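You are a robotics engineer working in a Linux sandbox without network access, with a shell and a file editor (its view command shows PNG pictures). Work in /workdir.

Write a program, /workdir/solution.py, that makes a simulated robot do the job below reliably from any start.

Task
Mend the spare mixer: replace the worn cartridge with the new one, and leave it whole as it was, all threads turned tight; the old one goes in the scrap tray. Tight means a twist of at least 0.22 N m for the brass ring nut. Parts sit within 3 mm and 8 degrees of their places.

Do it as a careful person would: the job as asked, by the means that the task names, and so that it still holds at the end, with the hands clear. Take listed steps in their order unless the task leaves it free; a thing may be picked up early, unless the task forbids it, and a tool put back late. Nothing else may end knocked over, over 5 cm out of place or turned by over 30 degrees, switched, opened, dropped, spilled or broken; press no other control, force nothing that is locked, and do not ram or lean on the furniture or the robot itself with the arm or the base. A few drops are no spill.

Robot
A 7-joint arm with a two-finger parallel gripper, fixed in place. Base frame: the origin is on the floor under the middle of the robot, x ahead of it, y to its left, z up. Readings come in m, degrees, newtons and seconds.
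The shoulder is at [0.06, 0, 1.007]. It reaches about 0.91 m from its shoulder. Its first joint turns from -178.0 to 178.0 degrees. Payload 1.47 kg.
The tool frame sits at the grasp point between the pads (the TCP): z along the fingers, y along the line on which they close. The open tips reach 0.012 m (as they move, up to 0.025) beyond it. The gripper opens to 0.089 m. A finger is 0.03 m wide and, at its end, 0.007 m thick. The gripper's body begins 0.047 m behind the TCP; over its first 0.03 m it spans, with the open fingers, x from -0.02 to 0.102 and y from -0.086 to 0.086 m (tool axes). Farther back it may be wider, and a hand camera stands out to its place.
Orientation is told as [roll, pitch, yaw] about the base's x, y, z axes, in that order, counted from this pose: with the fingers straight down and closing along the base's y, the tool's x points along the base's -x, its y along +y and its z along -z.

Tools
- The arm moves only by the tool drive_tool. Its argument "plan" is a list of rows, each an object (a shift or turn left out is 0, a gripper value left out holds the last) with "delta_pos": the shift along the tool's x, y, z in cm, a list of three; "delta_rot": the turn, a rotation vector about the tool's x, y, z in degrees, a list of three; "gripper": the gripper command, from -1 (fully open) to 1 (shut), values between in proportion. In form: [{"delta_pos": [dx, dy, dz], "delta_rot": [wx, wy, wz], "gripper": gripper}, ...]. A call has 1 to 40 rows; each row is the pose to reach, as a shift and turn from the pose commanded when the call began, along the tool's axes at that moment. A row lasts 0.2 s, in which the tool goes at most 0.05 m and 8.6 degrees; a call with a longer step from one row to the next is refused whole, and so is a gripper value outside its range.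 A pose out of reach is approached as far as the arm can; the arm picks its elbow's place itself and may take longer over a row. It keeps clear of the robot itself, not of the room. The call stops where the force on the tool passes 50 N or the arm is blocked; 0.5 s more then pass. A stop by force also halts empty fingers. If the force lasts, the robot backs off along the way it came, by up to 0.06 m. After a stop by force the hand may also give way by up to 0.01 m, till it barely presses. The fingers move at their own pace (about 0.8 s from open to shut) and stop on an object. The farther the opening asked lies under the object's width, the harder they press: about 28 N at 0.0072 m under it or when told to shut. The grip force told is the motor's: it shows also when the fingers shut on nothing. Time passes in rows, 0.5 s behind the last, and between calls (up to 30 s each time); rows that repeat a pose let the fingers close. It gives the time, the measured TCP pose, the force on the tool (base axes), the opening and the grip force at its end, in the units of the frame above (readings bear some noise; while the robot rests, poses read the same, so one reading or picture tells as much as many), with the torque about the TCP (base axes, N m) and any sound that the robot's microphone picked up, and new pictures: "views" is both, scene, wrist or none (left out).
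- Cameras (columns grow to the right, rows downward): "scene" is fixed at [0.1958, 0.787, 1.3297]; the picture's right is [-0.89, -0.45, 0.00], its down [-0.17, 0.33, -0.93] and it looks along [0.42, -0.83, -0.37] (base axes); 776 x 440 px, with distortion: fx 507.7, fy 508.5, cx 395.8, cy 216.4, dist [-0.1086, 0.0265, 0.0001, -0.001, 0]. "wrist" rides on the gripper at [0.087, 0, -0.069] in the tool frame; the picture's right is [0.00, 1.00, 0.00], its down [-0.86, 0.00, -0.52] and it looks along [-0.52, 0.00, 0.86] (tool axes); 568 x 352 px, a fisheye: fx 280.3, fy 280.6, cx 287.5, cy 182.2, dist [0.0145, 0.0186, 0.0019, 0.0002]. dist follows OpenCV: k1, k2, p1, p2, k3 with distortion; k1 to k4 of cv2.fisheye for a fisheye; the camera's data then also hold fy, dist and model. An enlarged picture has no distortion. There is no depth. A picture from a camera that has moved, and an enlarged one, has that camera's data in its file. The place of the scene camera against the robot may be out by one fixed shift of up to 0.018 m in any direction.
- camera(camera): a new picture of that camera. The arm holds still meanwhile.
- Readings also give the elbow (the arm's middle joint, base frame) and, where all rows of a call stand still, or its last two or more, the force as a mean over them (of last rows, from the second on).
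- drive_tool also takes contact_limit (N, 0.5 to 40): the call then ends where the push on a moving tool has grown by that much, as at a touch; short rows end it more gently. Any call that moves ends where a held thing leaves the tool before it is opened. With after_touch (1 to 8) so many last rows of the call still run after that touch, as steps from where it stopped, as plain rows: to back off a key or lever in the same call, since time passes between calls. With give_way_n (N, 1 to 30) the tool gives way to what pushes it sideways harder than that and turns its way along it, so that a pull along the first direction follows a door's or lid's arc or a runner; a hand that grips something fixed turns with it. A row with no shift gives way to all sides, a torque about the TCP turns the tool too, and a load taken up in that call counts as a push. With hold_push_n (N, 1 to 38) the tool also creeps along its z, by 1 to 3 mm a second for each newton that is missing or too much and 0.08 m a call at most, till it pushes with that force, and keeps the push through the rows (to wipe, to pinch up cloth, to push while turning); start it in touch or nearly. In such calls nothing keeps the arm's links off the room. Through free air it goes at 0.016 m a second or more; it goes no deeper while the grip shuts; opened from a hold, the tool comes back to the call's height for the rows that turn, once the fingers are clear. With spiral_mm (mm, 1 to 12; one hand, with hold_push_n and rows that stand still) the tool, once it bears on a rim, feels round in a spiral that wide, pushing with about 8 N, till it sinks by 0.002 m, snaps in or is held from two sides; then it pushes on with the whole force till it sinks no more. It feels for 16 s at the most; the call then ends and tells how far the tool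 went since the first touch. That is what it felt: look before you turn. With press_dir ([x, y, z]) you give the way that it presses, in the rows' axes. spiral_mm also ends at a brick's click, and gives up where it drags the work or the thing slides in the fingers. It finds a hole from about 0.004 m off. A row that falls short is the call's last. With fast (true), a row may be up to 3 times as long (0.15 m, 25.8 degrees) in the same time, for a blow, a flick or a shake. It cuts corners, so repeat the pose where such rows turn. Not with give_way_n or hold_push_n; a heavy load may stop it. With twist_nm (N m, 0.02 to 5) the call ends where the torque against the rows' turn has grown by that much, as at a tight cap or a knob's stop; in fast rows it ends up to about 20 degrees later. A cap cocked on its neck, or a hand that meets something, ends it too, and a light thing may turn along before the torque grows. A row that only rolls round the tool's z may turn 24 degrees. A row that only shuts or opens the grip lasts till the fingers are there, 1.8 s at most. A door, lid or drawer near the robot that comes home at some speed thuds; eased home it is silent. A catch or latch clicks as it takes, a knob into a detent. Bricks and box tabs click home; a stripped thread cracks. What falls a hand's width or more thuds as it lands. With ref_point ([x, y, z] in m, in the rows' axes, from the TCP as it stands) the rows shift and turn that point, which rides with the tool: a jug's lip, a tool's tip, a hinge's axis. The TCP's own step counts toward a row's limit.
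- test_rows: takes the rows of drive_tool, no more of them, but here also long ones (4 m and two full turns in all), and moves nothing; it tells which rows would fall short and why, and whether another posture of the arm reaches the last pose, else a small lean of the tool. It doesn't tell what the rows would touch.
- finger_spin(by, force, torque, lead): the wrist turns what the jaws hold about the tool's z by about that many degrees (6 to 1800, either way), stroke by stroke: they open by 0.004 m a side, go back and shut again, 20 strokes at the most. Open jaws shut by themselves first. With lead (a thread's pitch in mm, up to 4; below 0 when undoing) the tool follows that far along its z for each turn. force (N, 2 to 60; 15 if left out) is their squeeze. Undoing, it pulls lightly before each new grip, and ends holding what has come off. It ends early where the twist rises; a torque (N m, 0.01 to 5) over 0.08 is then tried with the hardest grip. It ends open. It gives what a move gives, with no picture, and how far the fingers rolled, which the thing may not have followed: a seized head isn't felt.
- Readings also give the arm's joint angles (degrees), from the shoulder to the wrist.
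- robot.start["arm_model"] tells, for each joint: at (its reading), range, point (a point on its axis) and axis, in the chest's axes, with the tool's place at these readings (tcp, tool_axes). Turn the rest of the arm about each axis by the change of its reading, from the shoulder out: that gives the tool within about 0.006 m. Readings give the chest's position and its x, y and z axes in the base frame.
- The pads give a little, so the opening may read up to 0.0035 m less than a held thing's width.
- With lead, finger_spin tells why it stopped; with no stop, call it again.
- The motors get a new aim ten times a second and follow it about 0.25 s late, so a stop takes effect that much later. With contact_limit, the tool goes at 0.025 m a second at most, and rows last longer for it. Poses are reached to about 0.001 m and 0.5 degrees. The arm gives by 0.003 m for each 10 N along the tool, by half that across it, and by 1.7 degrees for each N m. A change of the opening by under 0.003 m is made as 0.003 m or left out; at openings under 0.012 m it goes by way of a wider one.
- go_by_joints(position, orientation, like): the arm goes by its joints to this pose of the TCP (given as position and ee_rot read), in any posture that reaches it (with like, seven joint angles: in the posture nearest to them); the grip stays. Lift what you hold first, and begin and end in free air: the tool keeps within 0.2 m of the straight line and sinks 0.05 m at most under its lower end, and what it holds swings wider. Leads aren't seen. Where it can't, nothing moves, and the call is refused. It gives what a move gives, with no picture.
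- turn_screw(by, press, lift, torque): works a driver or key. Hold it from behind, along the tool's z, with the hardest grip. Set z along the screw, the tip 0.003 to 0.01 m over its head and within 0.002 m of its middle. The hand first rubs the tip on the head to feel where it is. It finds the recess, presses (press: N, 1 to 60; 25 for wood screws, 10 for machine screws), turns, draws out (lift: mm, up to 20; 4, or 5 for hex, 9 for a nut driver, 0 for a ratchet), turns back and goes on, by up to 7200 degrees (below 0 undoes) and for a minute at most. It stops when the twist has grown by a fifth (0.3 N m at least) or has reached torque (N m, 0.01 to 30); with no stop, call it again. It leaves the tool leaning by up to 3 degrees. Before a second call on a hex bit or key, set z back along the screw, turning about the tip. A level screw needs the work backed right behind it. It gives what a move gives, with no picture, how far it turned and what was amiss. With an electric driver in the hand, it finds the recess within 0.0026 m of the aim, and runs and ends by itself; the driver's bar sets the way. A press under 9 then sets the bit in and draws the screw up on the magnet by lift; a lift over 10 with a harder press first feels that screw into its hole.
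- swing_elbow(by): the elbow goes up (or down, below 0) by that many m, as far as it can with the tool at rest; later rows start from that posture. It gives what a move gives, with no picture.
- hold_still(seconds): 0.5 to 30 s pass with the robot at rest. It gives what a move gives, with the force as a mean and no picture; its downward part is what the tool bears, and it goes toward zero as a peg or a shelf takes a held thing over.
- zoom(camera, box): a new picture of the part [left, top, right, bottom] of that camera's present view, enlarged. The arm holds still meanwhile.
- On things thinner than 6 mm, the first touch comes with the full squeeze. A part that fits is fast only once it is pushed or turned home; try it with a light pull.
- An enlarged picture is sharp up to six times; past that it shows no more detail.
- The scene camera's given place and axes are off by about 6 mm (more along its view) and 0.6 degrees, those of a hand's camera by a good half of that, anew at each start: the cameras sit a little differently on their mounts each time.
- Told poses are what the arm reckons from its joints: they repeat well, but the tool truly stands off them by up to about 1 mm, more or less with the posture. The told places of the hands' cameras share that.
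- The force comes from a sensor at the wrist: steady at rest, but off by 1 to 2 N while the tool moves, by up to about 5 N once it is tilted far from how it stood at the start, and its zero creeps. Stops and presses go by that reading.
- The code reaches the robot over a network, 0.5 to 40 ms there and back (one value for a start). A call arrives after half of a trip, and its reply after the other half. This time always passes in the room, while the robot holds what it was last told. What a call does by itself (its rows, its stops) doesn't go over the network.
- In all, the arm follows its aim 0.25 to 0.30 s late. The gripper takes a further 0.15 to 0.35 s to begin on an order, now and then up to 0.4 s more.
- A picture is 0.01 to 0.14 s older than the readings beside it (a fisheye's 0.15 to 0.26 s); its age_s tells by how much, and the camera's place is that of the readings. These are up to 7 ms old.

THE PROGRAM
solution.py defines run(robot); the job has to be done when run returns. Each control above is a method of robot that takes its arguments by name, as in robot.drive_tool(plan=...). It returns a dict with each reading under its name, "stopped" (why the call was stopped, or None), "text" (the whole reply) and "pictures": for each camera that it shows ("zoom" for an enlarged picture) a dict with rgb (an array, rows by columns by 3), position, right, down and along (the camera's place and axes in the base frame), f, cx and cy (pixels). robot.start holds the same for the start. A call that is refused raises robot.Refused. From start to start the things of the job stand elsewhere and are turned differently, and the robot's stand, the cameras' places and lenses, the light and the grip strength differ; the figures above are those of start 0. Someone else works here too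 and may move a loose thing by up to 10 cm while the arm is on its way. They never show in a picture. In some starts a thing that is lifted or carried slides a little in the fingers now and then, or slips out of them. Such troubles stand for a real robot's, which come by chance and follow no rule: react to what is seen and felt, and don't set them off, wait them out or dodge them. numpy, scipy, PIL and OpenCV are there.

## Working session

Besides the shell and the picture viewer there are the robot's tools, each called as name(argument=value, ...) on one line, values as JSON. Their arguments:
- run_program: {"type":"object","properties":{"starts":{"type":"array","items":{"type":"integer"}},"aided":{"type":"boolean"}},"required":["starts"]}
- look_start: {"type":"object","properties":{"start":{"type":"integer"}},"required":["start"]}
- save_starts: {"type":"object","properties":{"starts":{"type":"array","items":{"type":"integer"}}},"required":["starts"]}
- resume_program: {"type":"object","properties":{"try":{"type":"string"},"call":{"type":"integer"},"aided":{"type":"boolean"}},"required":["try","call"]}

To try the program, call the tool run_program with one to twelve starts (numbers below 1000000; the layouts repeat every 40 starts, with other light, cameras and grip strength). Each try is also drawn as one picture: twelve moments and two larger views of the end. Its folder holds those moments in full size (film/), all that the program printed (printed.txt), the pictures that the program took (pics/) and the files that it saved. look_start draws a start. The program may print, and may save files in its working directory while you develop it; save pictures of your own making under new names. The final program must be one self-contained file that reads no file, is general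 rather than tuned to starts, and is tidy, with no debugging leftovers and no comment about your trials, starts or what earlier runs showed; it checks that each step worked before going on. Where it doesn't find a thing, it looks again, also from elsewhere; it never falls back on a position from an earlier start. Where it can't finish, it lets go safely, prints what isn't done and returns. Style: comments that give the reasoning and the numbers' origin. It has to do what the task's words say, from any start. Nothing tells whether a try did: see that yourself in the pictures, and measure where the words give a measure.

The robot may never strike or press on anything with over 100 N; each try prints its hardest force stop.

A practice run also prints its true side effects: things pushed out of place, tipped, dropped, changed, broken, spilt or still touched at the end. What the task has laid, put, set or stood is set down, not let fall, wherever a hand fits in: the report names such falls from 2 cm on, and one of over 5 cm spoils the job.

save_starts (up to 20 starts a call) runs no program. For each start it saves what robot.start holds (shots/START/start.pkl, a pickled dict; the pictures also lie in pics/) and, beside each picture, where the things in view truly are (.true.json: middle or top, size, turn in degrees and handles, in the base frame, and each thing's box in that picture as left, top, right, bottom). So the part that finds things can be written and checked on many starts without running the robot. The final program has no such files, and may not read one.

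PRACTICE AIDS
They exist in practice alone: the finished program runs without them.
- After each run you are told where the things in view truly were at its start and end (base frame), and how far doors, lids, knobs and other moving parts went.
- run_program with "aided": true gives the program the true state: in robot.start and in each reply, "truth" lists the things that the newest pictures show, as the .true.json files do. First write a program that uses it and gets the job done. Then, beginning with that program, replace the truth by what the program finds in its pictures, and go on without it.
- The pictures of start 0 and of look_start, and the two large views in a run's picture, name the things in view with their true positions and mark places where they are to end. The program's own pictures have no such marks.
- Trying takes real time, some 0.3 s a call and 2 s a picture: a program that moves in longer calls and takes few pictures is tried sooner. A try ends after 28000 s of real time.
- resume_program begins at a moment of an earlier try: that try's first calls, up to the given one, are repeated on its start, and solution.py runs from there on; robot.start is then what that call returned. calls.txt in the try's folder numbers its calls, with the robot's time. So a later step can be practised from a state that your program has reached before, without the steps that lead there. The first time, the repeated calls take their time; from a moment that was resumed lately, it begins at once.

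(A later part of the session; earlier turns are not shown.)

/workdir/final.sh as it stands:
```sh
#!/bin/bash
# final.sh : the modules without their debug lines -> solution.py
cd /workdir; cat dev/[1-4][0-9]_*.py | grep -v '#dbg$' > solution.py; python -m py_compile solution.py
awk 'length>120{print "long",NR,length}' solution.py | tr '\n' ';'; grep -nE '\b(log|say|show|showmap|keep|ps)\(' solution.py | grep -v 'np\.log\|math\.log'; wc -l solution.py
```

```bash
cd /workdir; ./final.sh; sed -n 1,620p solution.py | head -c 29000
```

```text
long 1021 121;1950 solution.py
"""Replaces the cartridge of the spare mixer.

The label on the mixer's board gives the way: lever and dome pull off, the ring nut unscrews. The worn cartridge
then goes into the scrap tray, the new one goes in with its rib in the slot of the neck, and nut, dome and lever
go back on and are made fast.

All places come from the wrist camera: colour tells roughly where a thing is, and a fit of its edges tells it
exactly. The job is a loop that always does the step which the state of the scene calls for. So a part that slips
out of the fingers, or that someone moves, is looked for, stood up and used from where it then is.

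Lengths are in m unless they are said to be in mm, angles in degrees, forces in N. Sizes of the hand and of the
mixer's parts are measured ones; limits and delays of the robot are those of its description.
"""
import itertools
import math

import cv2
import numpy as np
from scipy.spatial import cKDTree
from scipy.spatial.transform import Rotation

MM = 0.001
UP = np.array([0.0, 0.0, 1.0])
FULL_OPEN = 0.089
SHOULDER = np.array([0.06, 0.0, 1.007])
FINGERS_DOWN = np.diag([-1.0, 1.0, -1.0])  # the tool's axes at roll, pitch and yaw 0


class Trouble(Exception):
    """A step did not work out."""


class Dropped(Trouble):
    """What the fingers held has left them."""


# ---------------------------------------------------------------- Geometry


def unit(degrees):
    """The level direction at that angle from x."""
    return np.array([math.cos(math.radians(degrees)), math.sin(math.radians(degrees)), 0.0])


def normed(v):
    return v / (np.linalg.norm(v) + 1e-12)


def heading(v):
    return math.degrees(math.atan2(v[1], v[0]))


def wrap(degrees, period=360.0):
    return (degrees + period / 2) % period - period / 2


def turned(vector):
    """The matrix of a rotation vector."""
    return Rotation.from_rotvec(vector, degrees=True).as_matrix()


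def turn_of(matrix):
    """The rotation vector of a matrix."""
    return Rotation.from_matrix(matrix).as_rotvec(degrees=True)


def at_height(p, z):
    return np.array([p[0], p[1], z])


class Pose:
    """A frame: its origin p and its axes, the columns of R."""

    def __init__(self, p, R=np.eye(3)):
        self.p, self.R = np.array(p, float), np.array(R, float)

    def __matmul__(self, other):
        return Pose(self.out(other.p), self.R @ other.R)

    def inverse(self):
        return Pose(-self.p @ self.R, self.R.T)

    def out(self, points):
        """From this frame into the one it is given in; `into` goes the other way."""
        return np.asarray(points) @ self.R.T + self.p

    def into(self, points):
        return (np.asarray(points) - self.p) @ self.R

    def shifted(self, by):
        return Pose(self.p + by, self.R)

    def swung(self, pivot, by):
        """Turned about a point by a rotation vector."""
        return Pose(pivot, turned(by)) @ self.shifted(-pivot)

    @property
    def yaw(self):
        return heading(self.R[:, 0])

    @property
    def tilt(self):
        return math.degrees(math.acos(np.clip(self.R[2, 2], -1, 1)))


def upright(p, yaw=0.0):
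    return Pose(p, turned(UP * yaw))


# ---------------------------------------------------------------- The arm


def hand_pose(p, yaw, lean=(0.0, 0.0, 0.0)):
    """Fingers down, turned by yaw (the camera is on the side opposite to yaw), then leaned."""
    return Pose(p, turned(lean) @ turned(UP * yaw) @ FINGERS_DOWN)


def yaw_and_lean(pose):
    """The reverse of hand_pose."""
    lean = normed(np.cross(-UP, pose.R[:, 2])) * (180 - pose.tilt)
    return heading((turned(-lean) @ pose.R @ FINGERS_DOWN)[:, 0]), lean


def finger_reach(opening):
    """How far the tips stand beyond the TCP. The fingers swing on an arc: 12 mm when open, up to 25 on the way."""
    return float(np.interp(opening, [0.0, 0.03, 0.053, 0.07, FULL_OPEN], [0.0242, 0.0245, 0.0223, 0.0185, 0.012]))


def bearing(p):
    """The direction in which a point lies from the robot."""
    return heading(np.asarray(p) - SHOULDER)


def wrist_angle(p, yaw):
    """How far the last joint stands from the middle of its range, which ends at 175 either way."""
    return wrap(yaw - bearing(p) + 180)


def wrist_strain(hand):
    return abs(wrist_angle(hand.p, yaw_and_lean(hand)[0]))


def leaned_out(p, degrees):
    """The turn that swings the finger tips away from the robot."""
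    return np.cross(-UP, unit(bearing(p))) * degrees


def stretch(hand):
    """From the shoulder to the wrist, which by the arm's model is 0.247 m behind the TCP and 0.076 m off its axis."""
    x, y, z = hand.into(SHOULDER)
    return math.hypot(math.hypot(x, y) - 0.076, z + 0.247)


def reaches(hand):
    """By the same model the straight arm spans 0.649 m; 3 mm are kept in hand."""
    return stretch(hand) < 0.646


def within_reach(hand):
    """The same place, with the hand leaned out as far as it takes to get there."""
    for degrees in range(0, 60, 2):
        leaned = Pose(hand.p, turned(leaned_out(hand.p, degrees)) @ hand.R)
        if reaches(leaned):
            return leaned
    raise Trouble("a place is out of reach")


class Arm:
    """Moves in base coordinates. The robot takes steps from its last aim, so that aim is kept here."""

    def __init__(self, robot):
        self.robot = robot
        self.reading = robot.start
        self.aim = self.pose
        self.held_width = None  # of what is between the fingers

    @property
    def pose(self):
        turn = Rotation.from_euler("xyz", self.reading["ee_rot"], degrees=True).as_matrix()
        return Pose(self.reading["position"], turn @ FINGERS_DOWN)

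    @property
    def opening(self):
        return self.reading["opening"]

    def note(self, reading):
        """Takes in a reply. A part is gone if the robot says so, or if the fingers have closed on past its width."""
        self.reading = reading
        if self.held_width and ("left the tool" in (reading["stopped"] or "") or self.opening < self.held_width / 2):
            self.held_width, self.aim = None, self.pose
            raise Dropped("it left the fingers")

    def drive(self, poses, opening=None, **options):
        """One call of drive_tool, a row for each pose. Returns why it was stopped, or None."""
        rows = []
        for pose in poses:
            step = self.aim.inverse() @ pose
            rows.append({"delta_pos": (step.p * 100).tolist(), "delta_rot": turn_of(step.R).tolist()})
        if opening is not None:
            rows[0]["gripper"] = float(np.clip(1 - 2 * opening / FULL_OPEN, -1, 1))
        self.note(self.robot.drive_tool(plan=rows, **options))
        self.aim = poses[-1]
        return self.reading["stopped"]

    @staticmethod
    def line(start, goal, step):
        """Rows from start to goal, each within the 8.6 degrees that a row may turn. The hand turns the way round
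        that keeps the last joint off its ends."""
        (yaw0, lean0), (yaw1, lean1) = yaw_and_lean(start), yaw_and_lean(goal)
        sweep = wrist_angle(goal.p, yaw1) - wrist_angle(start.p, yaw0) + wrap(bearing(goal.p) - bearing(start.p))
        count = max(1, math.ceil(np.linalg.norm(goal.p - start.p) / step),
                    math.ceil((abs(sweep) + np.linalg.norm(lean1 - lean0)) / 8))
        return [hand_pose(start.p + (goal.p - start.p) * s, yaw0 + sweep * s, lean0 + (lean1 - lean0) * s)
                for s in np.arange(1, count + 1) / count]

    def move(self, *goals, opening=None, step=0.04):
        """Straight lines through free air, 40 rows to a call; each corner is repeated, so that it is not cut.
        A row that falls short ends a call without a stop, so the place reached is checked, too: 12 mm is more than
        the arm gives under any load here."""
        poses = []
        for start, goal in zip((self.aim, *goals), goals):
            poses += self.line(start, goal, step) + [goal]
        for first in range(0, len(poses), 40):
            stopped = self.drive(poses[first:first + 40], opening)
            if stopped and "left the tool" in stopped:  # What the tips only pressed on had counted as held.
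                self.aim = self.pose
                return self.move(*goals, opening=opening, step=step)
            if stopped or np.linalg.norm(self.pose.p - self.aim.p) > 12 * MM:
                self.aim = self.pose
                raise Trouble("the arm did not get through (%s)" % (stopped or "out of reach"))

    def swing(self, goal):
        """A free move that also puts the elbow up, clear of the counter. If no way is found, it goes straight."""
        angles = Rotation.from_matrix(goal.R @ FINGERS_DOWN).as_euler("xyz", degrees=True)
        like = [bearing(goal.p), 0, 0, 80, 0, 80, -wrist_angle(goal.p, yaw_and_lean(goal)[0])]
        try:
            self.note(self.robot.go_by_joints(position=goal.p.tolist(), orientation=angles.tolist(), like=like))
        except self.robot.Refused:
            self.move(goal)
        self.aim = self.pose
        if np.linalg.norm(self.aim.p - goal.p) > 12 * MM:
            raise Trouble("the arm did not get through (%s)" % self.reading["stopped"])

    @property
    def wound_up(self):
        """The arm picks its elbow's place itself; has the first joint so drifted far round towards its end?"""
        return abs(self.reading["joint angles"][0] - bearing(self.pose.p)) > 65

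    def settle(self, goal):
        """Goes to a pose within 0.3 mm, half the play of the cartridge in its seat. The joints stick by up to
        0.7 mm, but alike on a like approach: so it comes again the same way, aiming off by the miss."""
        run_up = 4 * MM * (unit(bearing(goal.p) + 90) + UP * 0.5)
        aim = goal
        self.move(aim.shifted(run_up))
        for gain in (1.0, 0.6, 0.6, 0.6, 0.6):
            self.drive([aim.shifted(run_up), aim.shifted(run_up), aim, aim])
            miss, askew = goal.p - self.pose.p, turn_of(goal.R @ self.pose.R.T)
            if np.linalg.norm(miss[:2]) < 0.3 * MM and abs(miss[2]) < MM and np.linalg.norm(askew) < 0.5:
                break
            aim = Pose(aim.p + miss * gain, turned(askew * gain) @ aim.R)

    def feel(self, way, limit=3.0, step=0.004):
        """Goes along `way`, or until it is held back by `limit`. Tells whether it was.
        3 N is just over the 2 N by which the force reads off while the tool moves."""
        start = self.aim
        count = min(40, math.ceil(np.linalg.norm(way) / step))
        stopped = self.drive([start.shifted(way * (i + 1) / count) for i in range(count)], contact_limit=limit)
        if stopped:
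            self.aim = start.shifted(way * ((self.pose.p - start.p) @ way) / (way @ way))
        return bool(stopped)

    def push(self, force, rows=8, **options):
        """Presses straight down with that force."""
        self.drive([self.aim] * rows, hold_push_n=force, press_dir=(-UP @ self.aim.R).tolist(), **options)
        self.aim = self.pose

    def rest(self):
        """Waits out the arm's lag of 0.3 s and a picture's age of 0.26 s, so that picture and pose agree."""
        self.note(self.robot.hold_still(seconds=0.6))

    def rise(self, by, step=0.03):
        self.move(within_reach(self.aim.shifted(UP * by)), step=step)

    def open(self, opening):
        self.held_width = None
        self.drive([self.aim], opening)

    def shut_on(self, width):
        """Shuts the fingers and checks what they hold: the pads' give may take 3.5 mm off its width, and a
        cartridge's rib may add 3 mm."""
        self.drive([self.aim], 0.0)
        if abs(self.opening - width) > 4.5 * MM:
            raise Trouble("the fingers shut to %.0f mm, not on %.0f mm" % (self.opening / MM, width / MM))
        self.held_width = width

    def roll(self, by, pitch=0.0, step=20.0, **options):
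        """Turns about the vertical, anticlockwise from above, along a thread of that pitch; such rows may turn
        24 degrees. Returns how far it turned, and why it was stopped."""
        start = self.aim
        count = max(1, math.ceil(abs(by) / step))

        def along(angle):
            return Pose(start.p + UP * pitch * angle / 360, turned(UP * angle) @ start.R)

        stopped = self.drive([along(by * (i + 1) / count) for i in range(count)], **options)
        if stopped:
            by = by / 2 + wrap(self.pose.yaw - start.yaw - by / 2)
            self.aim = along(by)
        return by, stopped


# ---------------------------------------------------------------- Finding known shapes in pictures


class View:
    """One picture of the wrist camera, a fisheye or an enlarged one, with the hand's pose when it was taken."""

    def __init__(self, picture, hand, opening, eye):
        self.hand, self.opening, self.eye = hand, opening, eye
        self.rgb = np.asarray(picture["rgb"], np.float32)
        self.focal = np.array([picture["f"], picture.get("fy", picture["f"])])
        self.centre = np.array([picture["cx"], picture["cy"]])
        self.fisheye = picture["dist"] if picture.get("model") == "fisheye" else None
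        self.clear = self.clear_of_fingers()
        self.edge_maps = {}

    @property
    def camera(self):
        return self.hand @ self.eye.mount

    def project(self, points):
        """The pixels of points in the base frame."""
        v = self.camera.into(points)
        if self.fisheye is None:
            return v[..., :2] / np.maximum(v[..., 2:], 1e-4) * self.focal + self.centre
        off = np.hypot(v[..., :1], v[..., 1:2]) + 1e-9
        angle = np.arctan2(off, v[..., 2:])
        angle = angle * (1 + sum(k * angle ** (2 * i + 2) for i, k in enumerate(self.fisheye)))
        return v[..., :2] / off * angle * self.focal + self.centre

    def shows(self, points):
        return lookup(self.clear, self.project(points)) > 0.99

    def clear_of_fingers(self):
        """The mask of what the fingers do not hide. They are 30 mm wide and thicken from 8 mm at the tip up; the
        margin is the doubt in the camera's place."""
        clear = np.zeros(self.rgb.shape[:2], np.float32)
        clear[3:-3, 3:-3] = 1
        margin = self.eye.doubt
        tip = finger_reach(self.opening) + margin
        for side in (-1, 1):
            corners = [(x * (15 * MM + margin), side * (self.opening / 2 + across), tip - up) for x in (-1, 1)
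                       for up in np.arange(0, 0.071, 0.01) for across in (-margin, 8 * MM + 0.4 * up + margin)]
            cv2.fillConvexPoly(clear, cv2.convexHull(self.project(self.hand.out(corners)).astype(np.int32)), 0)
        return clear

    def pixel_size(self, point):
        """The length that one pixel spans at that point."""
        around = self.project(point + MM * np.array([[0, 0, 0], self.camera.R[:, 0]]))
        return MM / max(np.linalg.norm(around[1] - around[0]), 1e-3)

    def edges(self, width):
        """Thin edges spread over about `width` pixels, as (cos, sin) of twice their direction. An edge counts from
        twice the picture's grain on and fully from six times, so that light and contrast do not matter, and the
        bright streaks on chrome count no more than a faint crease."""
        level = max(0, round(2 * math.log2(max(width, 1.0))))
        if level not in self.edge_maps:
            width = 2 ** (level / 2)
            smooth = min(2.0, max(0.8, width / 2))
            image = cv2.GaussianBlur(np.log(self.rgb + 20), (0, 0), smooth)
            gx, gy = (cv2.Sobel(image, -1, *order) for order in ((1, 0), (0, 1)))
            cos2, sin2 = (gx * gx - gy * gy).sum(2), 2 * (gx * gy).sum(2)
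            size = np.hypot(cos2, sin2) + 1e-12
            strength = np.sqrt(size)
            angle = np.arctan2(sin2, cos2) / 2
            nx, ny = np.cos(angle), np.sin(angle)
            y, x = np.indices(size.shape, np.float32)
            ridge = np.ones(size.shape, bool)
            for side in (-1, 1):
                ridge &= strength >= cv2.remap(strength, x + side * nx, y + side * ny, cv2.INTER_LINEAR,
                                               borderMode=cv2.BORDER_REPLICATE)
            grain = max(np.percentile(strength, 35), 0.02 / smooth)
            weight = ridge * np.clip((strength / grain - 2) / 4, 0, 1) / size
            weight *= np.maximum(abs(nx), abs(ny)) ** -1  # a slanting line has fewer pixels to its length
            maps = np.dstack([cos2 * weight, sin2 * weight]).astype(np.float32)
            # Blurring lowers a line's crest by sqrt(2 pi) = 2.5 times the width.
            self.edge_maps[level] = cv2.GaussianBlur(maps, (0, 0), width) * (2.5 * width), width
        return self.edge_maps[level]

    def support(self, pixels, normals, width):
        """How well the picture shows an edge across each normal at each pixel: -1 to 1."""
        found = lookup(self.edges(width)[0], pixels)
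        nx, ny = normals[..., 0], normals[..., 1]
        return found[..., 0] * (nx * nx - ny * ny) + found[..., 1] * (2 * nx * ny)


def lookup(image, pixels):
    """The image's values at these pixels; 0 outside it."""
    grid = pixels.reshape(-1, pixels.shape[-2], 2).astype(np.float32)
    return cv2.remap(image, grid, None, cv2.INTER_LINEAR).reshape(pixels.shape[:-1] + image.shape[2:])


class Shape:
    """A thing's form, given in mm. outlines: (radius, height) corners, turned about z. boxes: (x0, x1, y0, y1,
    z0, z1). cuts: boxes taken out. plain: boxes that take up room but have no sharp edges. marks: painted circles
    (x, y, z, radius). Its creases are kept as `points` with `tangents`, and `bulk` is a cloud that fills it."""

    CELL = 0.1 * MM

    def __init__(self, outlines=(), boxes=(), cuts=(), plain=(), marks=(), spacing=1.2):
        self.boxes, self.cuts, self.plain = (np.reshape(b, (-1, 3, 2)) * MM for b in (boxes, cuts, plain))
        self.spacing = spacing * MM
        self.section = np.zeros((1900, 320), np.uint8)  # 190 mm by 32 mm holds any of the parts
        rings, self.walls = [np.array(m) * MM for m in marks], []
        for outline in (np.array(o) * MM for o in outlines):
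            cv2.fillPoly(self.section, [np.round(outline / self.CELL).astype(np.int32)], 1)
            rings += [(0, 0, z, r) for r, z in outline if r > 0]
            self.walls += [(a, b) for a, b in zip(outline, outline[1:])
                           if b[1] - a[1] > 2 * MM + 3 * abs(b[0] - a[0]) and a[0] > 0]
        # Shrunk by 0.2 mm, so that it does not hide its own edges.
        self.section = cv2.erode(self.section, np.ones((5, 5), np.uint8)).astype(bool)
        points, tangents = [np.zeros((0, 3))], [np.zeros((0, 3))]
        for x, y, z, r in rings:
            a = np.linspace(0, 2 * np.pi, int(2 * np.pi * r / self.spacing), endpoint=False)
            ring = np.stack([x + r * np.cos(a), y + r * np.sin(a), z + 0 * a], 1)
            keep = ~self.within(self.cuts, ring, 0)
            points.append(ring[keep])
            tangents.append(np.stack([-np.sin(a), np.cos(a), 0 * a], 1)[keep])
        for index, box in enumerate(np.concatenate([self.boxes, self.cuts])):
            corners = np.array(np.meshgrid(*box)).reshape(3, -1).T
            for a in corners:
                for b in corners:
                    if np.count_nonzero(b - a) == 1 and (b - a).sum() > 0:
                        line, along = self.line(a, b, 0.5)
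                        points.append(line)
                        tangents.append(along)
        self.points, self.tangents = np.concatenate(points), np.concatenate(tangents)
        grid = np.mgrid[-59:170:9, -59:60:9, 0.5:126:9].reshape(3, -1).T * MM  # spans the mixer, the largest
        skin = [[r * unit(a) + UP * z for a in range(0, 360, 20)]
                for wall in self.walls for r, z in np.linspace(*wall, 7)[1:-1]]
        skin += [list(itertools.product(*np.linspace(*box.T, 5).T)) for box in self.plain]
        self.bulk = np.concatenate([self.points[::4], grid[self.solid(grid)], *skin])

    def line(self, a, b, density=1.0):
        """Points from a to b, and their tangents."""
        length = np.linalg.norm(b - a)
        count = int(np.clip(length / (self.spacing * density), 1, 60))
        steps = (np.arange(count)[:, None] + 0.5) / count
        return a + (b - a) * steps, np.tile((b - a) / length, (count, 1))

    @staticmethod
    def within(boxes, points, shrink):
        hit = np.zeros(points.shape[:-1], bool)
        for box in boxes:
            hit |= np.all((points > box[:, 0] + shrink) & (points < box[:, 1] - shrink), axis=-1)
        return hit

    def solid(self, points):
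        """Which of the points lie inside it."""
        r = (np.hypot(points[..., 0], points[..., 1]) / self.CELL + 0.5).astype(int)
        z = np.floor(points[..., 2] / self.CELL + 0.5).astype(int)
        rows, columns = self.section.shape
        hit = self.section[np.clip(z, 0, rows - 1), np.minimum(r, columns - 1)] & (z > 0)
        hit |= self.within(self.boxes, points, 0.2 * MM) | self.within(self.plain, points, 0)
        return hit & ~self.within(self.cuts, points, -0.2 * MM)

    def edges(self, eye):
        """Its creases, and the outlines of its round walls as seen from `eye`."""
        points, tangents = [self.points], [self.tangents]
        for (r0, z0), (r1, z1) in self.walls:
            far = math.hypot(eye[0], eye[1])
            if far > r0:
                for side in (-1, 1):
                    way = unit(heading(eye) + side * math.degrees(math.acos(r0 / far)))
                    line, along = self.line(way * r0 + UP * z0, way * r1 + UP * z1)
                    points.append(line)
                    tangents.append(along)
        return np.concatenate(points), np.concatenate(tangents)


# Where a line of sight is tested: finely near the point, where thin walls hide it.
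SIGHT_STEPS = np.concatenate([np.arange(0.5, 6, 0.7), np.arange(6, 50, 1.8), np.arange(50, 190, 4)]) * MM


def hidden(points, eye, solids):
    """Which points the solids, given as (shape, pose), hide from the eye."""
    way = eye - points
    far = np.linalg.norm(way, axis=1, keepdims=True)
    sight = points[:, None] + (way / far)[:, None] * np.minimum(SIGHT_STEPS, far)[..., None]
    blocked = np.zeros(len(points), bool)
    for shape, pose in solids:
        blocked |= shape.solid(pose.into(sight)).any(1)
    return blocked


def visible_edges(view, thing, pose, others=(), most=5000):
    """The edges of a thing, a list of (shape, height), that the view shows; in the thing's frame."""
    eye = pose.into(view.camera.p)
    parts = [shape.edges(eye - UP * height) for shape, height in thing]
    points = np.concatenate([p + UP * height for (p, _), (_, height) in zip(parts, thing)])
    tangents = np.concatenate([t for _, t in parts])
    world = pose.out(points)
    keep = view.shows(world)
    keep[keep] = np.arange(keep.sum()) % math.ceil((keep.sum() + 1) / most) == 0
    solids = [(shape, pose @ Pose(UP * height)) for shape, height in thing] + list(others)
    keep[keep] = ~hidden(world[keep], view.camera.p, solids)
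    return points[keep], tangents[keep]


def image_edges(view, points, tangents):
    """The pixels of edge points, and the edges' normals there."""
    pixels = view.project(points)
    along = view.project(points + 0.2 * MM * tangents) - pixels
    return pixels, along[..., ::-1] * [1, -1] / (np.linalg.norm(along, axis=-1, keepdims=True) + 1e-9)


def fit(views, thing, pose, slack, start=1.5 * MM, frame=np.eye(3), others=(), mount_slack=(0,) * 6):
    """Pulls the thing's edges onto those of the pictures, from coarse to fine. `slack` tells how far it is
    likely to be off along and about the frame's axes (mm, degrees; 0 holds it fast), `mount_slack` the same
    for the camera on the hand. Returns its pose and the share of its edges that the pictures show."""
    slack = np.array([*slack, *mount_slack], float) * np.tile(np.repeat([MM, math.pi / 180], 3), 2)
    free = slack > 0
    eye, strayed, width = views[0].eye, np.zeros(12), start
    while True:
        seen = [(view, *visible_edges(view, thing, pose, others)) for view in views]
        seen = [s for s in seen if len(s[1]) >= 30]
        if not seen:
            return pose, 0.0
        finest = max(0.12 * MM, min(view.pixel_size(pose.out(points.mean(0))) for view, points, _ in seen))
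        for _ in range(6):
            stiffness = np.diag(slack[free] ** -2.0)
            pull = -stiffness @ strayed[free]  # the slack holds it like a spring
            support = []
            for view, points, tangents in seen:
                world = pose.out(points)
                pixels, normals = image_edges(view, world, tangents @ pose.R.T)
                spread = view.edges(width / view.pixel_size(world.mean(0)))[1]
                before, here, after = (np.maximum(view.support(pixels + normals * spread * s, normals, spread), 0)
                                       for s in (-0.5, 0, 0.5))
                shift = np.stack([((view.project(world + 0.1 * MM * axis) - pixels) * normals).sum(1)
                                  for axis in np.eye(3)], 1) / (0.1 * MM)
                effect = np.hstack([shift @ frame, np.cross(world - pose.p, shift) @ frame, -shift @ view.hand.R,
                                    -np.cross(world - view.camera.p, shift) @ view.hand.R])[:, free]
                trust = 0.1 / spread ** 2 / np.maximum(here, 1)  # some ten neighbouring points err alike
                stiffness = stiffness + effect.T @ (effect * (here * trust)[:, None])
                pull = pull + effect.T @ ((after - before) * spread * trust)
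                support.append(np.minimum(here, 1))
            step = np.zeros(12)
            step[free] = 1.4 * np.linalg.solve(stiffness, pull)  # the slope of a blurred crest understates the way
            strayed += step
            pose = Pose(pose.p + frame @ step[:3], turned(np.degrees(frame @ step[3:6])) @ pose.R)
            eye.mount = Pose(eye.mount.p + step[6:9], turned(np.degrees(step[9:])) @ eye.mount.R)
        if width <= finest * 1.2:
            support = np.concatenate(support)
            return pose, float(support.sum() / (len(support) + 20))  # so a handful of points proves nothing
        width = max(width / 2, finest)


def search(views, thing, poses, reach, frame=np.eye(3), others=()):
    """Slides the thing, in each of these poses, up to `reach` (mm) along each of the frame's axes.
    Returns the best place for each pose as (share of edges found, pose), best first."""
    step = max(max(reach) / (6 if all(reach) else 9), 1.2)
    lines = [np.arange(-round(far / step), round(far / step) + 1) * step * MM for far in reach]
    shifts = np.stack(np.meshgrid(*lines), -1).reshape(-1, 3)
    found = []
    for pose in poses:
        total, count = np.zeros(len(shifts)), 0
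        for view in views:
            points, tangents = visible_edges(view, thing, pose, others, most=350)
            if len(points) < 20:
                continue
            world = pose.out(points)
            pixels, normals = image_edges(view, world, tangents @ pose.R.T)
            slopes = np.stack([view.project(world + MM * axis) - pixels for axis in frame.T]) / MM
            width = 0.6 * step * MM / view.pixel_size(world.mean(0))
            total += np.clip(view.support(pixels + np.tensordot(shifts, slopes, 1), normals, width), -1, 1).sum(1)
            count += len(points)
        if count:
            found.append((total.max() / (count + 20), pose.shifted(frame @ shifts[total.argmax()])))
    return sorted(found, key=lambda f: -f[0])


def match(views, thing, poses, reach, slack, frame=np.eye(3), others=(), tries=1):
    """Searches, then fits the best few finds. Returns the best pose and the share of its edges that show."""
    found = search(views, thing, poses, reach, frame, others)[:tries]
    fits = [fit(views, thing, pose, slack, max(max(reach) / 18, 0.6) * MM, frame, others) for _, pose in found]
    return max(fits, key=lambda f: f[1], default=(None, 0.0))


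# The parts, each with its origin in the middle of its foot. The mixer's frame has its origin on the counter under
# the column and x along the spout; the slot in its neck and the cartridge's rib both face -y.
CARTRIDGE = Shape([[(0, 0), (14.4, 0), (15, 0.8), (15, 34), (10.5, 34), (10.5, 42.8), (9.3, 44.2), (0, 44.2)]],
                  boxes=[[-4.3, 4.3, -4.3, 4.3, 44, 63.6], [-2.8, 2.8, -18.1, -14.6, 0, 18]])
NUT = Shape([[(20, 0), (23, 0.6), (22.9, 29), (22.2, 30), (12, 30), (11.1, 29), (11.1, 26), (20, 26)]])
DOME = Shape([[(24.4, 0), (26.9, 0), (27, 38), (25, 43), (18.2, 47), (13.3, 47), (12.5, 46), (24.4, 41)]])
LEVER = Shape([[(0, 0), (21, 0.6), (21, 17), (20, 22), (13.2, 26), (0, 26)]],
              boxes=[[18, 88, -7, 7, 17.3, 23.2]], marks=[(0, 4, 26.2, 2.5), (0, -4, 26.2, 2.5)])  # handle, dots
BODY = Shape([[(0, 28), (30, 28), (30, 35), (26.9, 36), (26.9, 104), (26.1, 105), (18.9, 105), (18.9, 124.1),
               (18.3, 125.5), (16.3, 125.5), (15.6, 124.1), (15.6, 105), (0, 105)]],
             boxes=[[-59.5, 109, -59.6, 59.6, 0, 28]], cuts=[[-3.8, 3.8, -19, -15.5, 105, 125.
```

```bash
cd /workdir; n=$(grep -n '^BODY = ' solution.py | cut -d: -f1); sed -n "$n,1080p" solution.py | head -c 29900
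```

```text
BODY = Shape([[(0, 28), (30, 28), (30, 35), (26.9, 36), (26.9, 104), (26.1, 105), (18.9, 105), (18.9, 124.1),
               (18.3, 125.5), (16.3, 125.5), (15.6, 124.1), (15.6, 105), (0, 105)]],
             boxes=[[-59.5, 109, -59.6, 59.6, 0, 28]], cuts=[[-3.8, 3.8, -19, -15.5, 105, 125.5]],  # board, slot
             plain=[[20, 60, -11, 11, 60, 97], [60, 100, -11, 11, 74, 111], [100, 169, -11, 11, 87, 122]])  # spout
TRAY = Shape(boxes=[[-40, 40, -40, 40, 0, 22]], cuts=[[-37, 37, -37, 37, 4, 22]], spacing=3)


# ---------------------------------------------------------------- Mapping the counter


# The map covers all that the arm can reach in front of it; a cell is two or three pixels of an overview.
CELL = 3 * MM
CELLS = np.stack(np.meshgrid(np.arange(0.2, 0.95, CELL), np.arange(-0.65, 0.8, CELL), indexing="ij"), -1)


def cell_of(points):
    index = np.round((points[..., :2] - CELLS[0, 0]) / CELL).astype(int)
    return tuple(np.clip(index, 0, np.array(CELLS.shape[:2]) - 1).T)


def blur(image, length):
    return cv2.GaussianBlur(image.astype(np.float32), (0, 0), length / CELL)


def plan(view, z):
    """The picture laid onto the level z, and where it is valid: up to 63 degrees off the vertical.
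    Its colours are logarithms, so that shade and colour cast only add to them."""
    points = np.dstack([CELLS, np.full(CELLS.shape[:2], z)])
    image = np.log(cv2.GaussianBlur(view.rgb, (0, 0), 0.7) + 10)
    steep = np.linalg.norm(points - view.camera.p, axis=-1) < 2.2 * (view.camera.p[2] - z)
    return lookup(image, view.project(points)), view.shows(points) & steep


def counter_height(views):
    """The level, between that of a low table and that of a high worktop, on which the views' detail agrees best."""
    def agreement(z):
        total, squares, count = 0, 0, 0
        for view in views:
            image, valid = plan(view, z)
            detail = blur(image, 3 * MM) - blur(image, 9 * MM)
            detail *= (valid / (np.linalg.norm(detail, axis=-1) + 0.01))[..., None]
            total, squares, count = total + detail, squares + (detail ** 2).sum(), count + valid
        return ((total ** 2).sum() - squares) / max((count * (count - 1)).sum(), 1)

    rough = max(np.arange(0.7, 1.02, 0.015), key=agreement)
    return max(rough + np.arange(-0.009, 0.01, 0.003), key=agreement)


def peaks(score, apart, count):
    """The cells with the highest values, `apart` from each other."""
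    score, found = score.copy(), []
    while len(found) < count and score.max() > 0:
        found.append(np.unravel_index(score.argmax(), score.shape))
        score[np.linalg.norm(CELLS - CELLS[found[-1]], axis=-1) < apart] = 0
    return found


def patches(views, z, tint, size, count=3):
    """Poses of rectangles of that size on the level z that stand out from a rim of 15 mm by their tint, the
    clearest first. The tint weighs log R, G and B so that the colour sought gives about 1 over the rest."""
    shade = np.zeros(CELLS.shape[:2])
    for view in views:
        image, valid = plan(view, z)
        tinted = image @ np.array(tint)
        shade = np.maximum(shade, valid * (1 - abs(tinted - np.median(tinted[valid]) - 1)))
    yaws, contrasts = np.arange(0, 180, 5), []
    line = np.arange(-45, 46) * CELL
    for yaw in yaws:
        inside = upright(np.zeros(3), yaw).into(np.stack(np.meshgrid(line, line, [0], indexing="ij"), -1))[:, :, 0, :2]
        beyond = (abs(inside) - np.array(size) / 2).max(-1)
        core, rim = beyond < 0, (beyond > 0) & (beyond < 15 * MM)
        contrasts.append(cv2.filter2D(shade, -1, core / core.sum() - rim / rim.sum()))
    near = np.linalg.norm(CELLS - SHOULDER[:2], axis=-1) < 0.76  # farther out the fingers could not take it
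    return [upright(at_height(CELLS[cell], z), yaws[np.argmax(contrasts, 0)[cell]])
            for cell in peaks(np.max(contrasts, 0) * near, max(size), count)]


def disc(radius):
    return cv2.getStructuringElement(cv2.MORPH_ELLIPSE, (2 * round(radius / CELL) + 1,) * 2)


def bare_counter(views, z, around):
    """For each view, the cells that show smooth worktop of one hue, joined to that which lies round the mixer's
    board. `around` is the board's middle; a ring 0.11 to 0.15 m from there just clears its corners. Grain and stains
    change the colour by under 6 % from cell to cell, the rims of things by more."""
    ring = abs(np.linalg.norm(CELLS - around[:2], axis=-1) - 0.13) < 0.02
    masks = np.zeros((len(views), *ring.shape), bool)
    for view, bare in zip(views, masks):
        image, valid = plan(view, z)
        slope = np.linalg.norm(np.concatenate(np.gradient(image, axis=(0, 1)), -1), axis=-1)
        smooth = valid & (slope < 0.06)
        if (ring & smooth).sum() < 300:
            continue
        hue = blur(np.diff(image), CELL)
        like = smooth & (np.linalg.norm(hue - np.median(hue[ring & smooth], 0), axis=-1) < 0.1)
        labels = cv2.connectedComponents(cv2.morphologyEx(like.astype(np.uint8), cv2.MORPH_OPEN, disc(9 * MM)))[1]
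        sizes = np.bincount(labels[ring], minlength=labels.max() + 1)
        bare |= (sizes > 150)[labels] & (labels > 0)
    return masks


def overhangs(views, masks, bare, z):
    """Points over the bare counter that hide it in two views or more, and let it show in none: a pan's handle, say.
    Higher than about 0.1 m, the views overlap too little to tell."""
    layers = [np.dstack([mask, mask.any() & plan(view, z)[1] & bare & ~mask]).astype(np.float32)
              for view, mask in zip(views, masks)]
    points = []
    for height in z + np.linspace(0.03, 0.105, 6):
        votes = 0
        for view, layer in zip(views, layers):
            camera = view.camera.p
            behind = camera[:2] + (CELLS - camera[:2]) * (camera[2] - z) / (camera[2] - height)
            votes += lookup(layer, ((behind - CELLS[0, 0]) / CELL)[..., ::-1])
        solid = (bare & (votes[..., 0] < 0.5) & (votes[..., 1] > 1.5)).astype(np.uint8)
        cells = CELLS[::2, ::2][cv2.morphologyEx(solid, cv2.MORPH_OPEN, disc(3 * MM))[::2, ::2] > 0]
        points.append(np.c_[cells, np.full(len(cells), height)])
    return np.concatenate(points)


def inland(bare):
    """How far each cell lies inside the counter, a rectangle whose sides are where the bare cells end abruptly.
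    Floor tiles beyond its edge can pass for bare worktop, but fill little of a row."""
    def rows(yaw):
        depth = np.round(CELLS @ unit(yaw)[:2] / (2 * CELL)).astype(int) + 250
        return depth, np.bincount(depth[bare], minlength=500)

    def abruptness(yaw):
        return sum((count[3:] - count[:-3]).std() for _, count in (rows(yaw), rows(yaw + 90)))

    yaw = max(np.arange(0.5, 90), key=abruptness)
    distance = np.full(bare.shape, np.inf)
    for depth, count in (rows(yaw), rows(yaw + 90)):
        full = np.flatnonzero(count > 0.2 * count.max())
        distance = np.minimum(distance, np.minimum(depth - full[0], full[-1] - depth) * 2 * CELL)
    return distance


def told_pose(picture):
    axes = np.array([picture["right"], picture["down"], picture["along"]]).T
    return Pose(picture["position"], Rotation.from_matrix(axes).as_matrix())


class Eye:
    """The wrist camera. `mount` is its pose on the hand: at first as told, later as calibrated."""

    def __init__(self, arm):
        self.arm = arm
        picture = arm.robot.start["pictures"]["wrist"]
        self.told_mount = self.mount = arm.pose.inverse() @ told_pose(picture)
        self.doubt = 7 * MM  # twice the stated error of the told place
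        self.lens = View(picture, Pose(np.zeros(3)), FULL_OPEN, self)

    def view(self, picture):
        """The camera's axes tell the hand's turn more finely than the readings do."""
        hand = Pose(self.arm.pose.p, told_pose(picture).R @ self.told_mount.R.T)
        return View(picture, hand, self.arm.opening, self)

    def wide(self, rested=False):
        if not rested:
            self.arm.rest()
        return self.view(self.arm.robot.camera(camera="wrist")["pictures"]["wrist"])

    def close(self, point, radius):
        """An enlarged picture of what lies within `radius` of a point; past six times it would show no more."""
        self.arm.rest()
        point = self.arm.pose.into(point)
        size = np.array(self.lens.rgb.shape[1::-1])
        half = np.clip(radius / np.linalg.norm(point - self.mount.p) * self.lens.focal[0], size[0] / 12, size[1] / 2)
        middle = np.clip(self.lens.project(point), half, size - half)
        box = [int(v) for v in (*(middle - half), *(middle + half))]
        return self.view(self.arm.robot.zoom(camera="wrist", box=box)["pictures"]["zoom"])


# ---------------------------------------------------------------- The scene: where things are, and where there is room


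ANY_TURN = range(0, 360, 20)
# Which way is up in a lever on its side. At rest its handle slopes down by 9 degrees; if raised, it rolls to that.
ON_ITS_SIDE = (99, -99, 85, -85, 70, -70, 55, -55)
# The fingers open by this much more than what they are to pass: as a rule, and where there may be little room.
GAP, TIGHT_GAP = 18 * MM, 10 * MM


def hand_boxes(width, opening, load=None):
    """The half of the hand with y >= 0, while its fingers go from `opening` to `width`: four boxes for the finger
    and its links, which spread upwards, two for the body, one for the camera, and one round the points of a load."""
    inner, outer, tip = width / 2 / MM, opening / 2 / MM, finger_reach(width) / MM
    boxes = np.reshape([[-15, 15, inner, outer + 9, tip - 10, tip],
                        [-15, 15, inner, outer + 15, tip - 36, tip - 10],
                        [-15, 15, inner, outer + 32, tip - 55, tip - 36],
                        [-15, 15, inner, min(outer + 51, 88), -90, tip - 55],
                        [-23, 32, -53, 53, -78, -47],
                        [-57, 50, -58, 58, -300, -78],
                        [30, 107, -16, 16, -130, -57]], (-1, 3, 2)) * MM
    if load is None:
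        return boxes
    load = np.concatenate([load, load * [1, -1, 1]])
    return np.concatenate([boxes, [np.c_[load.min(0), load.max(0)]]])


def corners_of(boxes):
    """The corners of both halves of the hand."""
    half = np.concatenate([np.array(np.meshgrid(*box)).reshape(3, -1).T for box in boxes])
    return np.concatenate([half, half * [1, -1, 1]])


def clearance(hand, boxes, points):
    """The distance from the hand's boxes to the nearest of the points, up to 50 mm; below 0 where one is inside."""
    local = hand.R.T @ (points - hand.p).T
    local[1] = abs(local[1])
    low, high = boxes.T[..., None]
    local = local[:, None, ((local > low.min(1) - 0.05) & (local < high.max(1) + 0.05)).all(0)]
    beyond = np.maximum(low - local, local - high)
    return (np.linalg.norm(np.maximum(beyond, 0), axis=0) + np.minimum(beyond.max(0), 0)).min(initial=0.05)


def seen_from_above(points):
    """A tree for level distances to the points; one far away keeps it from being empty."""
    return cKDTree(np.r_[points[:, :2], [[9, 9]]])


def up_in_part(tilt, towards):
    """The vertical in the frame of a tilted part."""
    return unit(towards) * math.sin(math.radians(tilt)) + UP * math.cos(math.radians(tilt))


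class Part:
    """A part of the mixer; lengths are given in mm over its foot.
    width, tips, turns: the usual grip from above: its width, where the finger tips end, and its turns.
    seat: the height of its foot on the mixer. Put on loosely, it stands `proud` of that. If it stands over `play`,
    it has landed on a rim: the lowest such rim is 2 mm or more above that.
    pinches, for taking it as it lies: (x, z, width, line, how far the tips go past that point). The fingers close
    along the part's y or z, or on any line across its round wall."""

    def __init__(self, name, shape, top, width, tips, turns, seat, proud, play, pinches):
        self.name, self.shape, self.turns, self.pinches = name, shape, turns, pinches
        self.top, self.width, self.tips = top * MM, width * MM, tips * MM
        self.seat, self.proud, self.play = seat * MM, proud * MM, play * MM
        self.round = turns is ANY_TURN
        self.thing = [(shape, 0.0)]
        self.middle = (shape.bulk.min(0) + shape.bulk.max(0)) / 2
        self.pose = None  # while it lies or stands loose at a known place
        self.last_place = None  # where to look first when it is missing
        self.corners = []  # where no grip got at it
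        self.home = True  # not just put on, but made fast

    @property
    def foot(self):
        """The height of its foot while it is on the mixer."""
        return self.seat + (0 if self.home else self.proud)

    def grip(self, turn, pitch=0.0):
        """The hand in the part's frame. A pitched hand sits higher, as a corner of its 30 mm wide tips dips."""
        axes = turned(UP * turn) @ turned([0, pitch, 0]) @ FINGERS_DOWN
        tips = UP * (self.tips + 15 * MM * abs(math.sin(math.radians(pitch))))
        return Pose(tips - axes[:, 2] * finger_reach(self.width), axes)

    def resting(self, up):
        """Its pose with that direction up, its middle over the origin and its lowest point at height 0."""
        turn = turned(normed(np.cross(up, UP) + [1e-9, 0, 0]) * math.degrees(math.acos(np.clip(up[2], -1, 1))))
        return Pose(at_height(-turn @ self.middle, -(self.shape.bulk @ up).min()), turn)

    def holds(self, pose, floor):
        """All the ways to take it as it lies at `pose`, as (hand, width). The hand can lean about the line on
        which the fingers close, by 30 degrees towards its camera's side and 60 away from it. Its tips stay 2.5 mm
        over the floor; if it has to rise by 6 mm for that, they no longer reach past the point to be pinched."""
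        axis, own = pose.R[:, 2], pose.out(self.shape.bulk)
        lines = {"y": [pose.R[:, 1]], "z": [axis],
                 "round": np.cross(axis, [UP] if abs(axis[2]) < 0.98 else [unit(turn) for turn in range(0, 180, 20)])}
        for x, z, width, name, depth in self.pinches:
            boxes = hand_boxes(width * MM, width * MM + TIGHT_GAP)
            corners, point = corners_of(boxes), pose.out([x * MM, 0, z * MM])
            for line in [side * normed(line) for line in lines[name] for side in (1, -1) if abs(normed(line)[2]) < 0.6]:
                sideways = normed(np.cross(UP, line))
                beyond = own[abs((own - point) @ line) > (width / 2 + 4) * MM]  # what the fingers must not meet
                offsets = (0, -7, 7) if name == "z" or x else (0,)  # A corner of the pads gets lower than their middle.
                for pitch, offset in itertools.product(range(-30, 61, 15), offsets):
                    axes = np.c_[sideways, line, np.cross(sideways, line)] @ turned([0, pitch, 0])
                    hand = Pose(point + axes @ [offset * MM, 0, depth * MM - finger_reach(width * MM)], axes)
                    lift = max(floor + 2.5 * MM - hand.out(corners)[:, 2].min(), 0)
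                    hand = hand.shifted(UP * lift)
                    if (lift < 6 * MM and clearance(hand, boxes[4:], own) > 5 * MM
                            and clearance(hand, boxes, beyond) > 1.4 * MM):
                        yield hand, width * MM

    def best_rest(self, grip, width):
        """The most nearly upright pose in which that grip can set it down, and the tilt at which it comes to lie.
        The flat lever falls upright by itself from a tilt of under 59 degrees. A finger may be under its handle
        then, but would tip it over from under its hub."""
        corners = grip.out(corners_of(hand_boxes(width, width + GAP)))
        for tilt in (0, 25, 35, 45, 90, 180) if self.shape is LEVER else (0, 90, 180):
            rolls = self.shape is LEVER and tilt == 90
            ways = np.array(ON_ITS_SIDE if rolls else range(0, 360, 10))
            ups = np.array([up_in_part(tilt, towards) for towards in ways]).T
            foot, slope = (self.shape.bulk @ ups).min(0), abs(grip.R[:, 1] @ ups)
            # The hand has to clear the counter, the part to sit low on it, and the fingers to close nearly level.
            fine = ((corners @ ups).min(0) > foot + 2 * MM) & (self.top / 2 * ups[2] < foot + 35 * MM)
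            fine &= (slope < 0.35) | (width < 7 * MM)
            if fine.any():
                worth = abs(ways) if rolls else -grip.R[:, 2] @ ups - 2 * slope
                return self.resting(ups[:, np.where(fine, worth, -9).argmax()]), tilt * (tilt > 45)
        return None, 180


class Scene:
    """What is known of the things on the counter. A part is in the mixer's stack, or has a pose, or is
    in the hand, or is missing."""

    def __init__(self):
        self.lever = Part("lever", LEVER, 26, 42, 3.5, (0, 180, 25, -25, 155, -155), 154, 1.2, 7,
                          [(0, z, 42, line, 8) for z in (1, 6, 13) for line in ("y", "round")] + [(0, 13, 26, "z", 8)]
                          + [(x, 20, 14, "y", 4) for x in (40, 60, 78)] + [(x, 20, 6, "z", 7) for x in (40, 65)])
        self.dome = Part("dome", DOME, 47, 54, 5, ANY_TURN, 105, 1.5, 15,
                         [(0, z, 54, "round", 9) for z in (8, 19, 30)] + [(0, 23, 47, "z", 8)])
        self.nut = Part("ring nut", NUT, 30, 46, 5, ANY_TURN, 113, 4.8, 8,
                        [(0, z, 46, "round", 9) for z in (7, 15, 23)] + [(0, 15, 30, "z", 8)])
        # The neck leaves too little of a cartridge's body free, so it is taken by its square stem, which also
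        # fixes its turn.
        self.worn, self.new = (Part(name + " cartridge", CARTRIDGE, 64, 8.8, 45.5, (0, 90, 180, 270), 105, 0, 14,
                                    [(0, z, 30, "round", 8) for z in (3, 12, 22, 31)]
                                    + [(0, 61, 10, "round", 6), (0, 32, 64, "z", 8)])
                               for name in ("worn", "new"))
        self.parts = [self.lever, self.dome, self.nut, self.worn, self.new]
        self.stack = [self.worn, self.nut, self.dome, self.lever]  # what is on the mixer, from below
        self.level = None  # the counter's height
        self.mixer = self.tray = None  # poses
        self.bare = self.inland = None  # maps
        self.clutter = np.zeros((0, 3))  # points in the things that have no part in the job
        self.overhangs = np.zeros((0, 3))  # those of them that a part can get under
        self.retries = 0  # of the step at hand
        self.chance = np.random.default_rng(0)

    @property
    def whole(self):
        """The mixer with what sits on it; the dome hides the nut."""
        hidden_nut = self.nut if self.dome in self.stack else None
        return [(BODY, 0.0)] + [(part.shape, part.foot) for part in self.stack if part is not hidden_nut]

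    @property
    def mixer_top(self):
        """The height of the neck's rim, or of the highest part on the mixer."""
        return max([125.5 * MM] + [part.seat + part.top for part in self.stack])

    def seat(self, part):
        return self.mixer @ Pose(UP * part.seat)

    def solids(self, but=()):
        """The known things as (shape, pose), but for those named."""
        things = [(part.shape, self.seat(part) if part in self.stack else part.pose)
                  for part in self.parts if part not in but]
        things += [(shape, pose) for shape, pose in ((BODY, self.mixer), (TRAY, self.tray)) if shape not in but]
        return [(shape, pose) for shape, pose in things if pose is not None]

    def bulk(self, but=()):
        return np.concatenate([np.zeros((0, 3))] + [pose.out(shape.bulk) for shape, pose in self.solids(but)])

    def floor_under(self, point):
        """The point below it on the board, which is 28 mm thick, on the tray's 4 mm floor or on the counter."""
        on_board = BODY.solid(self.mixer.into(at_height(point, self.level + 0.01))[None])[0]
        return at_height(point, self.level + (0.028 if on_board else 0.004 if self.in_tray(point) else 0))

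    def off_axis(self, point):
        return np.linalg.norm((point - self.mixer.p)[:2])

    def in_tray(self, point):
        """The tray is 74 mm wide inside."""
        return abs(self.tray.into(point)[:2]).max() < 0.035

    def by_mixer(self, point):
        """Within 30 mm of its board or its spout, which together span x from -0.06 to 0.17 and y to 0.06."""
        return (abs(self.mixer.into(point)[:2] - [0.055, 0]) < [0.145, 0.09]).all()

    def overlap(self, part, pose):
        """How much of the part would be inside other things; it is shrunk by a fifth, as it may well touch them."""
        own = pose.out(0.8 * part.shape.bulk + 0.2 * UP * part.top / 2)
        inside = sum(shape.solid(place.into(own)).mean() for shape, place in self.solids([part]))
        return inside + (own[:, 2].min() < self.level - MM)

    def room(self, hand, boxes, known):
        """The hand's distance from the known things and from the rest, whose outline is 10 mm less sure."""
        return min(clearance(hand, boxes, known), clearance(hand, boxes, self.clutter) - 0.01)

    def merit(self, hand, boxes, known):
        """How good a hand pose is, counted in metres of room: clear of the known things above all, then of the rest,
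        with the last joint 40 degrees off its ends and an arm that is not folded up. On a retry chance has a say,
        so that a way that failed is not the only one to be tried."""
        strain = wrist_strain(hand)
        return (3 * min(clearance(hand, boxes, known), 0.02) + min(clearance(hand, boxes, self.clutter), 0.04)
                - strain * 0.00004 - max(strain - 135, 0) * 0.002 - 0.4 * max(0.38 - stretch(hand), 0)
                + self.chance.random() * 0.005 * self.retries)

    def chart(self, views):
        """Maps the bare counter, how far each place is from the counter's edge, and what else stands there."""
        masks = bare_counter(views, self.level, self.mixer.out([0.025, 0, 0]))
        if not masks.any():
            raise Trouble("no bare counter is to be seen")
        self.inland = inland(masks.any(0))
        self.bare = masks.any(0) & (self.inland > 0)
        taken = cv2.morphologyEx(((self.inland > 0.01) & ~self.bare).astype(np.uint8), cv2.MORPH_OPEN, disc(9 * MM))
        cells = CELLS[::4, ::4][taken[::4, ::4] > 0]
        # The height of what stands there is not known: it counts as tall as a kettle.
        standing = np.concatenate([np.c_[cells, np.full(len(cells), self.level + up)]
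                                   for up in np.linspace(0.02, 0.235, 7)])
        known = seen_from_above(self.bulk())  # Known things hide the counter up to 40 mm from them.
        standing, self.overhangs = (points[known.query(points[:, :2])[0] > 0.04]
                                    for points in (standing, overhangs(views, masks, self.bare, self.level)))
        self.clutter = np.r_[standing, self.overhangs]

    def detour(self, start, goal):
        """The places by way of which to carry a part, beside the board. Should it slip out, it is not to strike the
        spout, which would fling it far, nor to land near the counter's edge or among other things."""
        def risk(vias):
            path = [start, *vias, goal]
            points = np.concatenate([np.linspace(a, b, int(np.linalg.norm((b - a)[:2]) / 0.005) + 1, endpoint=False)
                                     for a, b in zip(path, path[1:])])
            over_spout = (abs(self.mixer.into(points)[:, :2] - [0.12, 0]) < [0.09, 0.045]).all(1)
            cramped = (np.maximum(0.14 - self.inland[cell_of(points)], 0)
                       + np.maximum(0.1 - clutter.query(points[:, :2])[0], 0))
            return (1 + 10 * over_spout + 60 * cramped).sum()

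        clutter = seen_from_above(self.clutter)
        ways = [[self.mixer.out([x, y, 0]) for x in xs] for y in (-0.085, 0.085)
                for xs in ([], [0.02], [0.22], [0.02, 0.22], [0.22, 0.02])]
        return min((vias for vias in ways if all(np.linalg.norm((via - SHOULDER)[:2]) < 0.72 for via in vias)), key=risk)

    def usual_grip(self, part, pose):
        """The grip from above that suits the part where it stands at `pose`, and on its seat. None if there is none.
        The hand is pitched only as far as its reach asks."""
        boxes, options = hand_boxes(part.width, part.width + GAP), []
        on_mixer = part in self.stack
        known = self.bulk([BODY] + self.stack if on_mixer else [part])
        poses = [pose] if on_mixer or part is self.worn else [pose, self.seat(part)]
        for turn in part.turns:
            for pitch in (0, 8, -8, 16, -16, 24, -24):
                grip = part.grip(turn, pitch)
                hands = [place @ grip for place in poses]
                if all(reaches(hand.shifted(UP * 0.03)) for hand in hands):
                    if on_mixer or (self.room(hands[0], boxes, known) > 0.004 and max(map(wrist_strain, hands)) < 160):
                        merit = self.merit(hands[0], boxes, known)
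                        merit += sum(self.merit(hand, boxes, known[:0]) for hand in hands[1:])
                        askew = turn % 90 > 0 and not part.round
                        options.append((merit - 0.002 * abs(pitch) - 0.03 * askew, grip))
                    break
        return max(options, key=lambda option: option[0], default=(0, None))[1]

    def way_in(self, hand, boxes, known, held=None):
        """How far back along its fingers the hand has to start, so that from there the way up is free: under the
        spout that is far. None if there is no such way. `held`, a part and its pose, has to come out the same way."""
        def free(by):
            return (clearance(hand.shifted(by), boxes, known) > 1.5 * MM
                    and not (held and by[2] > 0.01 and self.overlap(held[0], held[1].shifted(by)) > overlap))

        back, overlap = -hand.R[:, 2], held and self.overlap(*held) + 0.01
        for length in (0, 0.03, 0.06, 0.09, 0.12):
            if not all(free(back * length + UP * up) for up in (0, 0.012)):
                break
            if length and all(free(back * length + UP * up) for up in (0.04, 0.07, 0.1)):
                return length
        return None

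    def way_out(self, part, pose, hand, width):
        """The shortest level way that takes a part just off the counter 10 mm clear of all overhangs, which it would
        hook on its way up. It is nil where there is no need for one, or no room."""
        own, known, boxes = pose.out(part.shape.bulk), self.bulk([part]), hand_boxes(width, width)
        overhead = seen_from_above(self.overhangs[self.overhangs[:, 2] > own[:, 2].min()])
        others = cKDTree(np.r_[known, self.clutter[self.clutter[:, 2] < own[:, 2].max()]])
        for way in [unit(towards) * length for length in np.arange(0, 0.11, 0.02) for towards in range(0, 360, 30)]:
            if overhead.query((own + way)[:, :2])[0].min() > 0.01:
                if not way.any() or all(others.query(own + way * s)[0].min() > 0.008 and reaches(hand.shifted(way * s))
                                        and self.room(hand.shifted(way * s), boxes, known) > 0 for s in (0.5, 1)):
                    return way
        return np.zeros(3)

    def ways_to_shift(self, part, pose):
        """The ways to pick up a part that lies at `pose`, as (worth, grip, width, way in, rest), the best first.
        Turning it towards upright counts most, as long as the hand has room for that."""
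        known, ways = self.bulk([part]), []
        for hand, width in part.holds(pose, max(self.level, pose.out(part.shape.bulk)[:, 2].min())):
            if not (reaches(hand) and reaches(hand.shifted(UP * 0.03)) and wrist_strain(hand) < 150):
                continue
            boxes, grip = hand_boxes(width, width + TIGHT_GAP), pose.inverse() @ hand
            length = self.way_in(hand, boxes, known, (part, pose))
            rest, tilt = part.best_rest(grip, width) if length else (None, 180)
```

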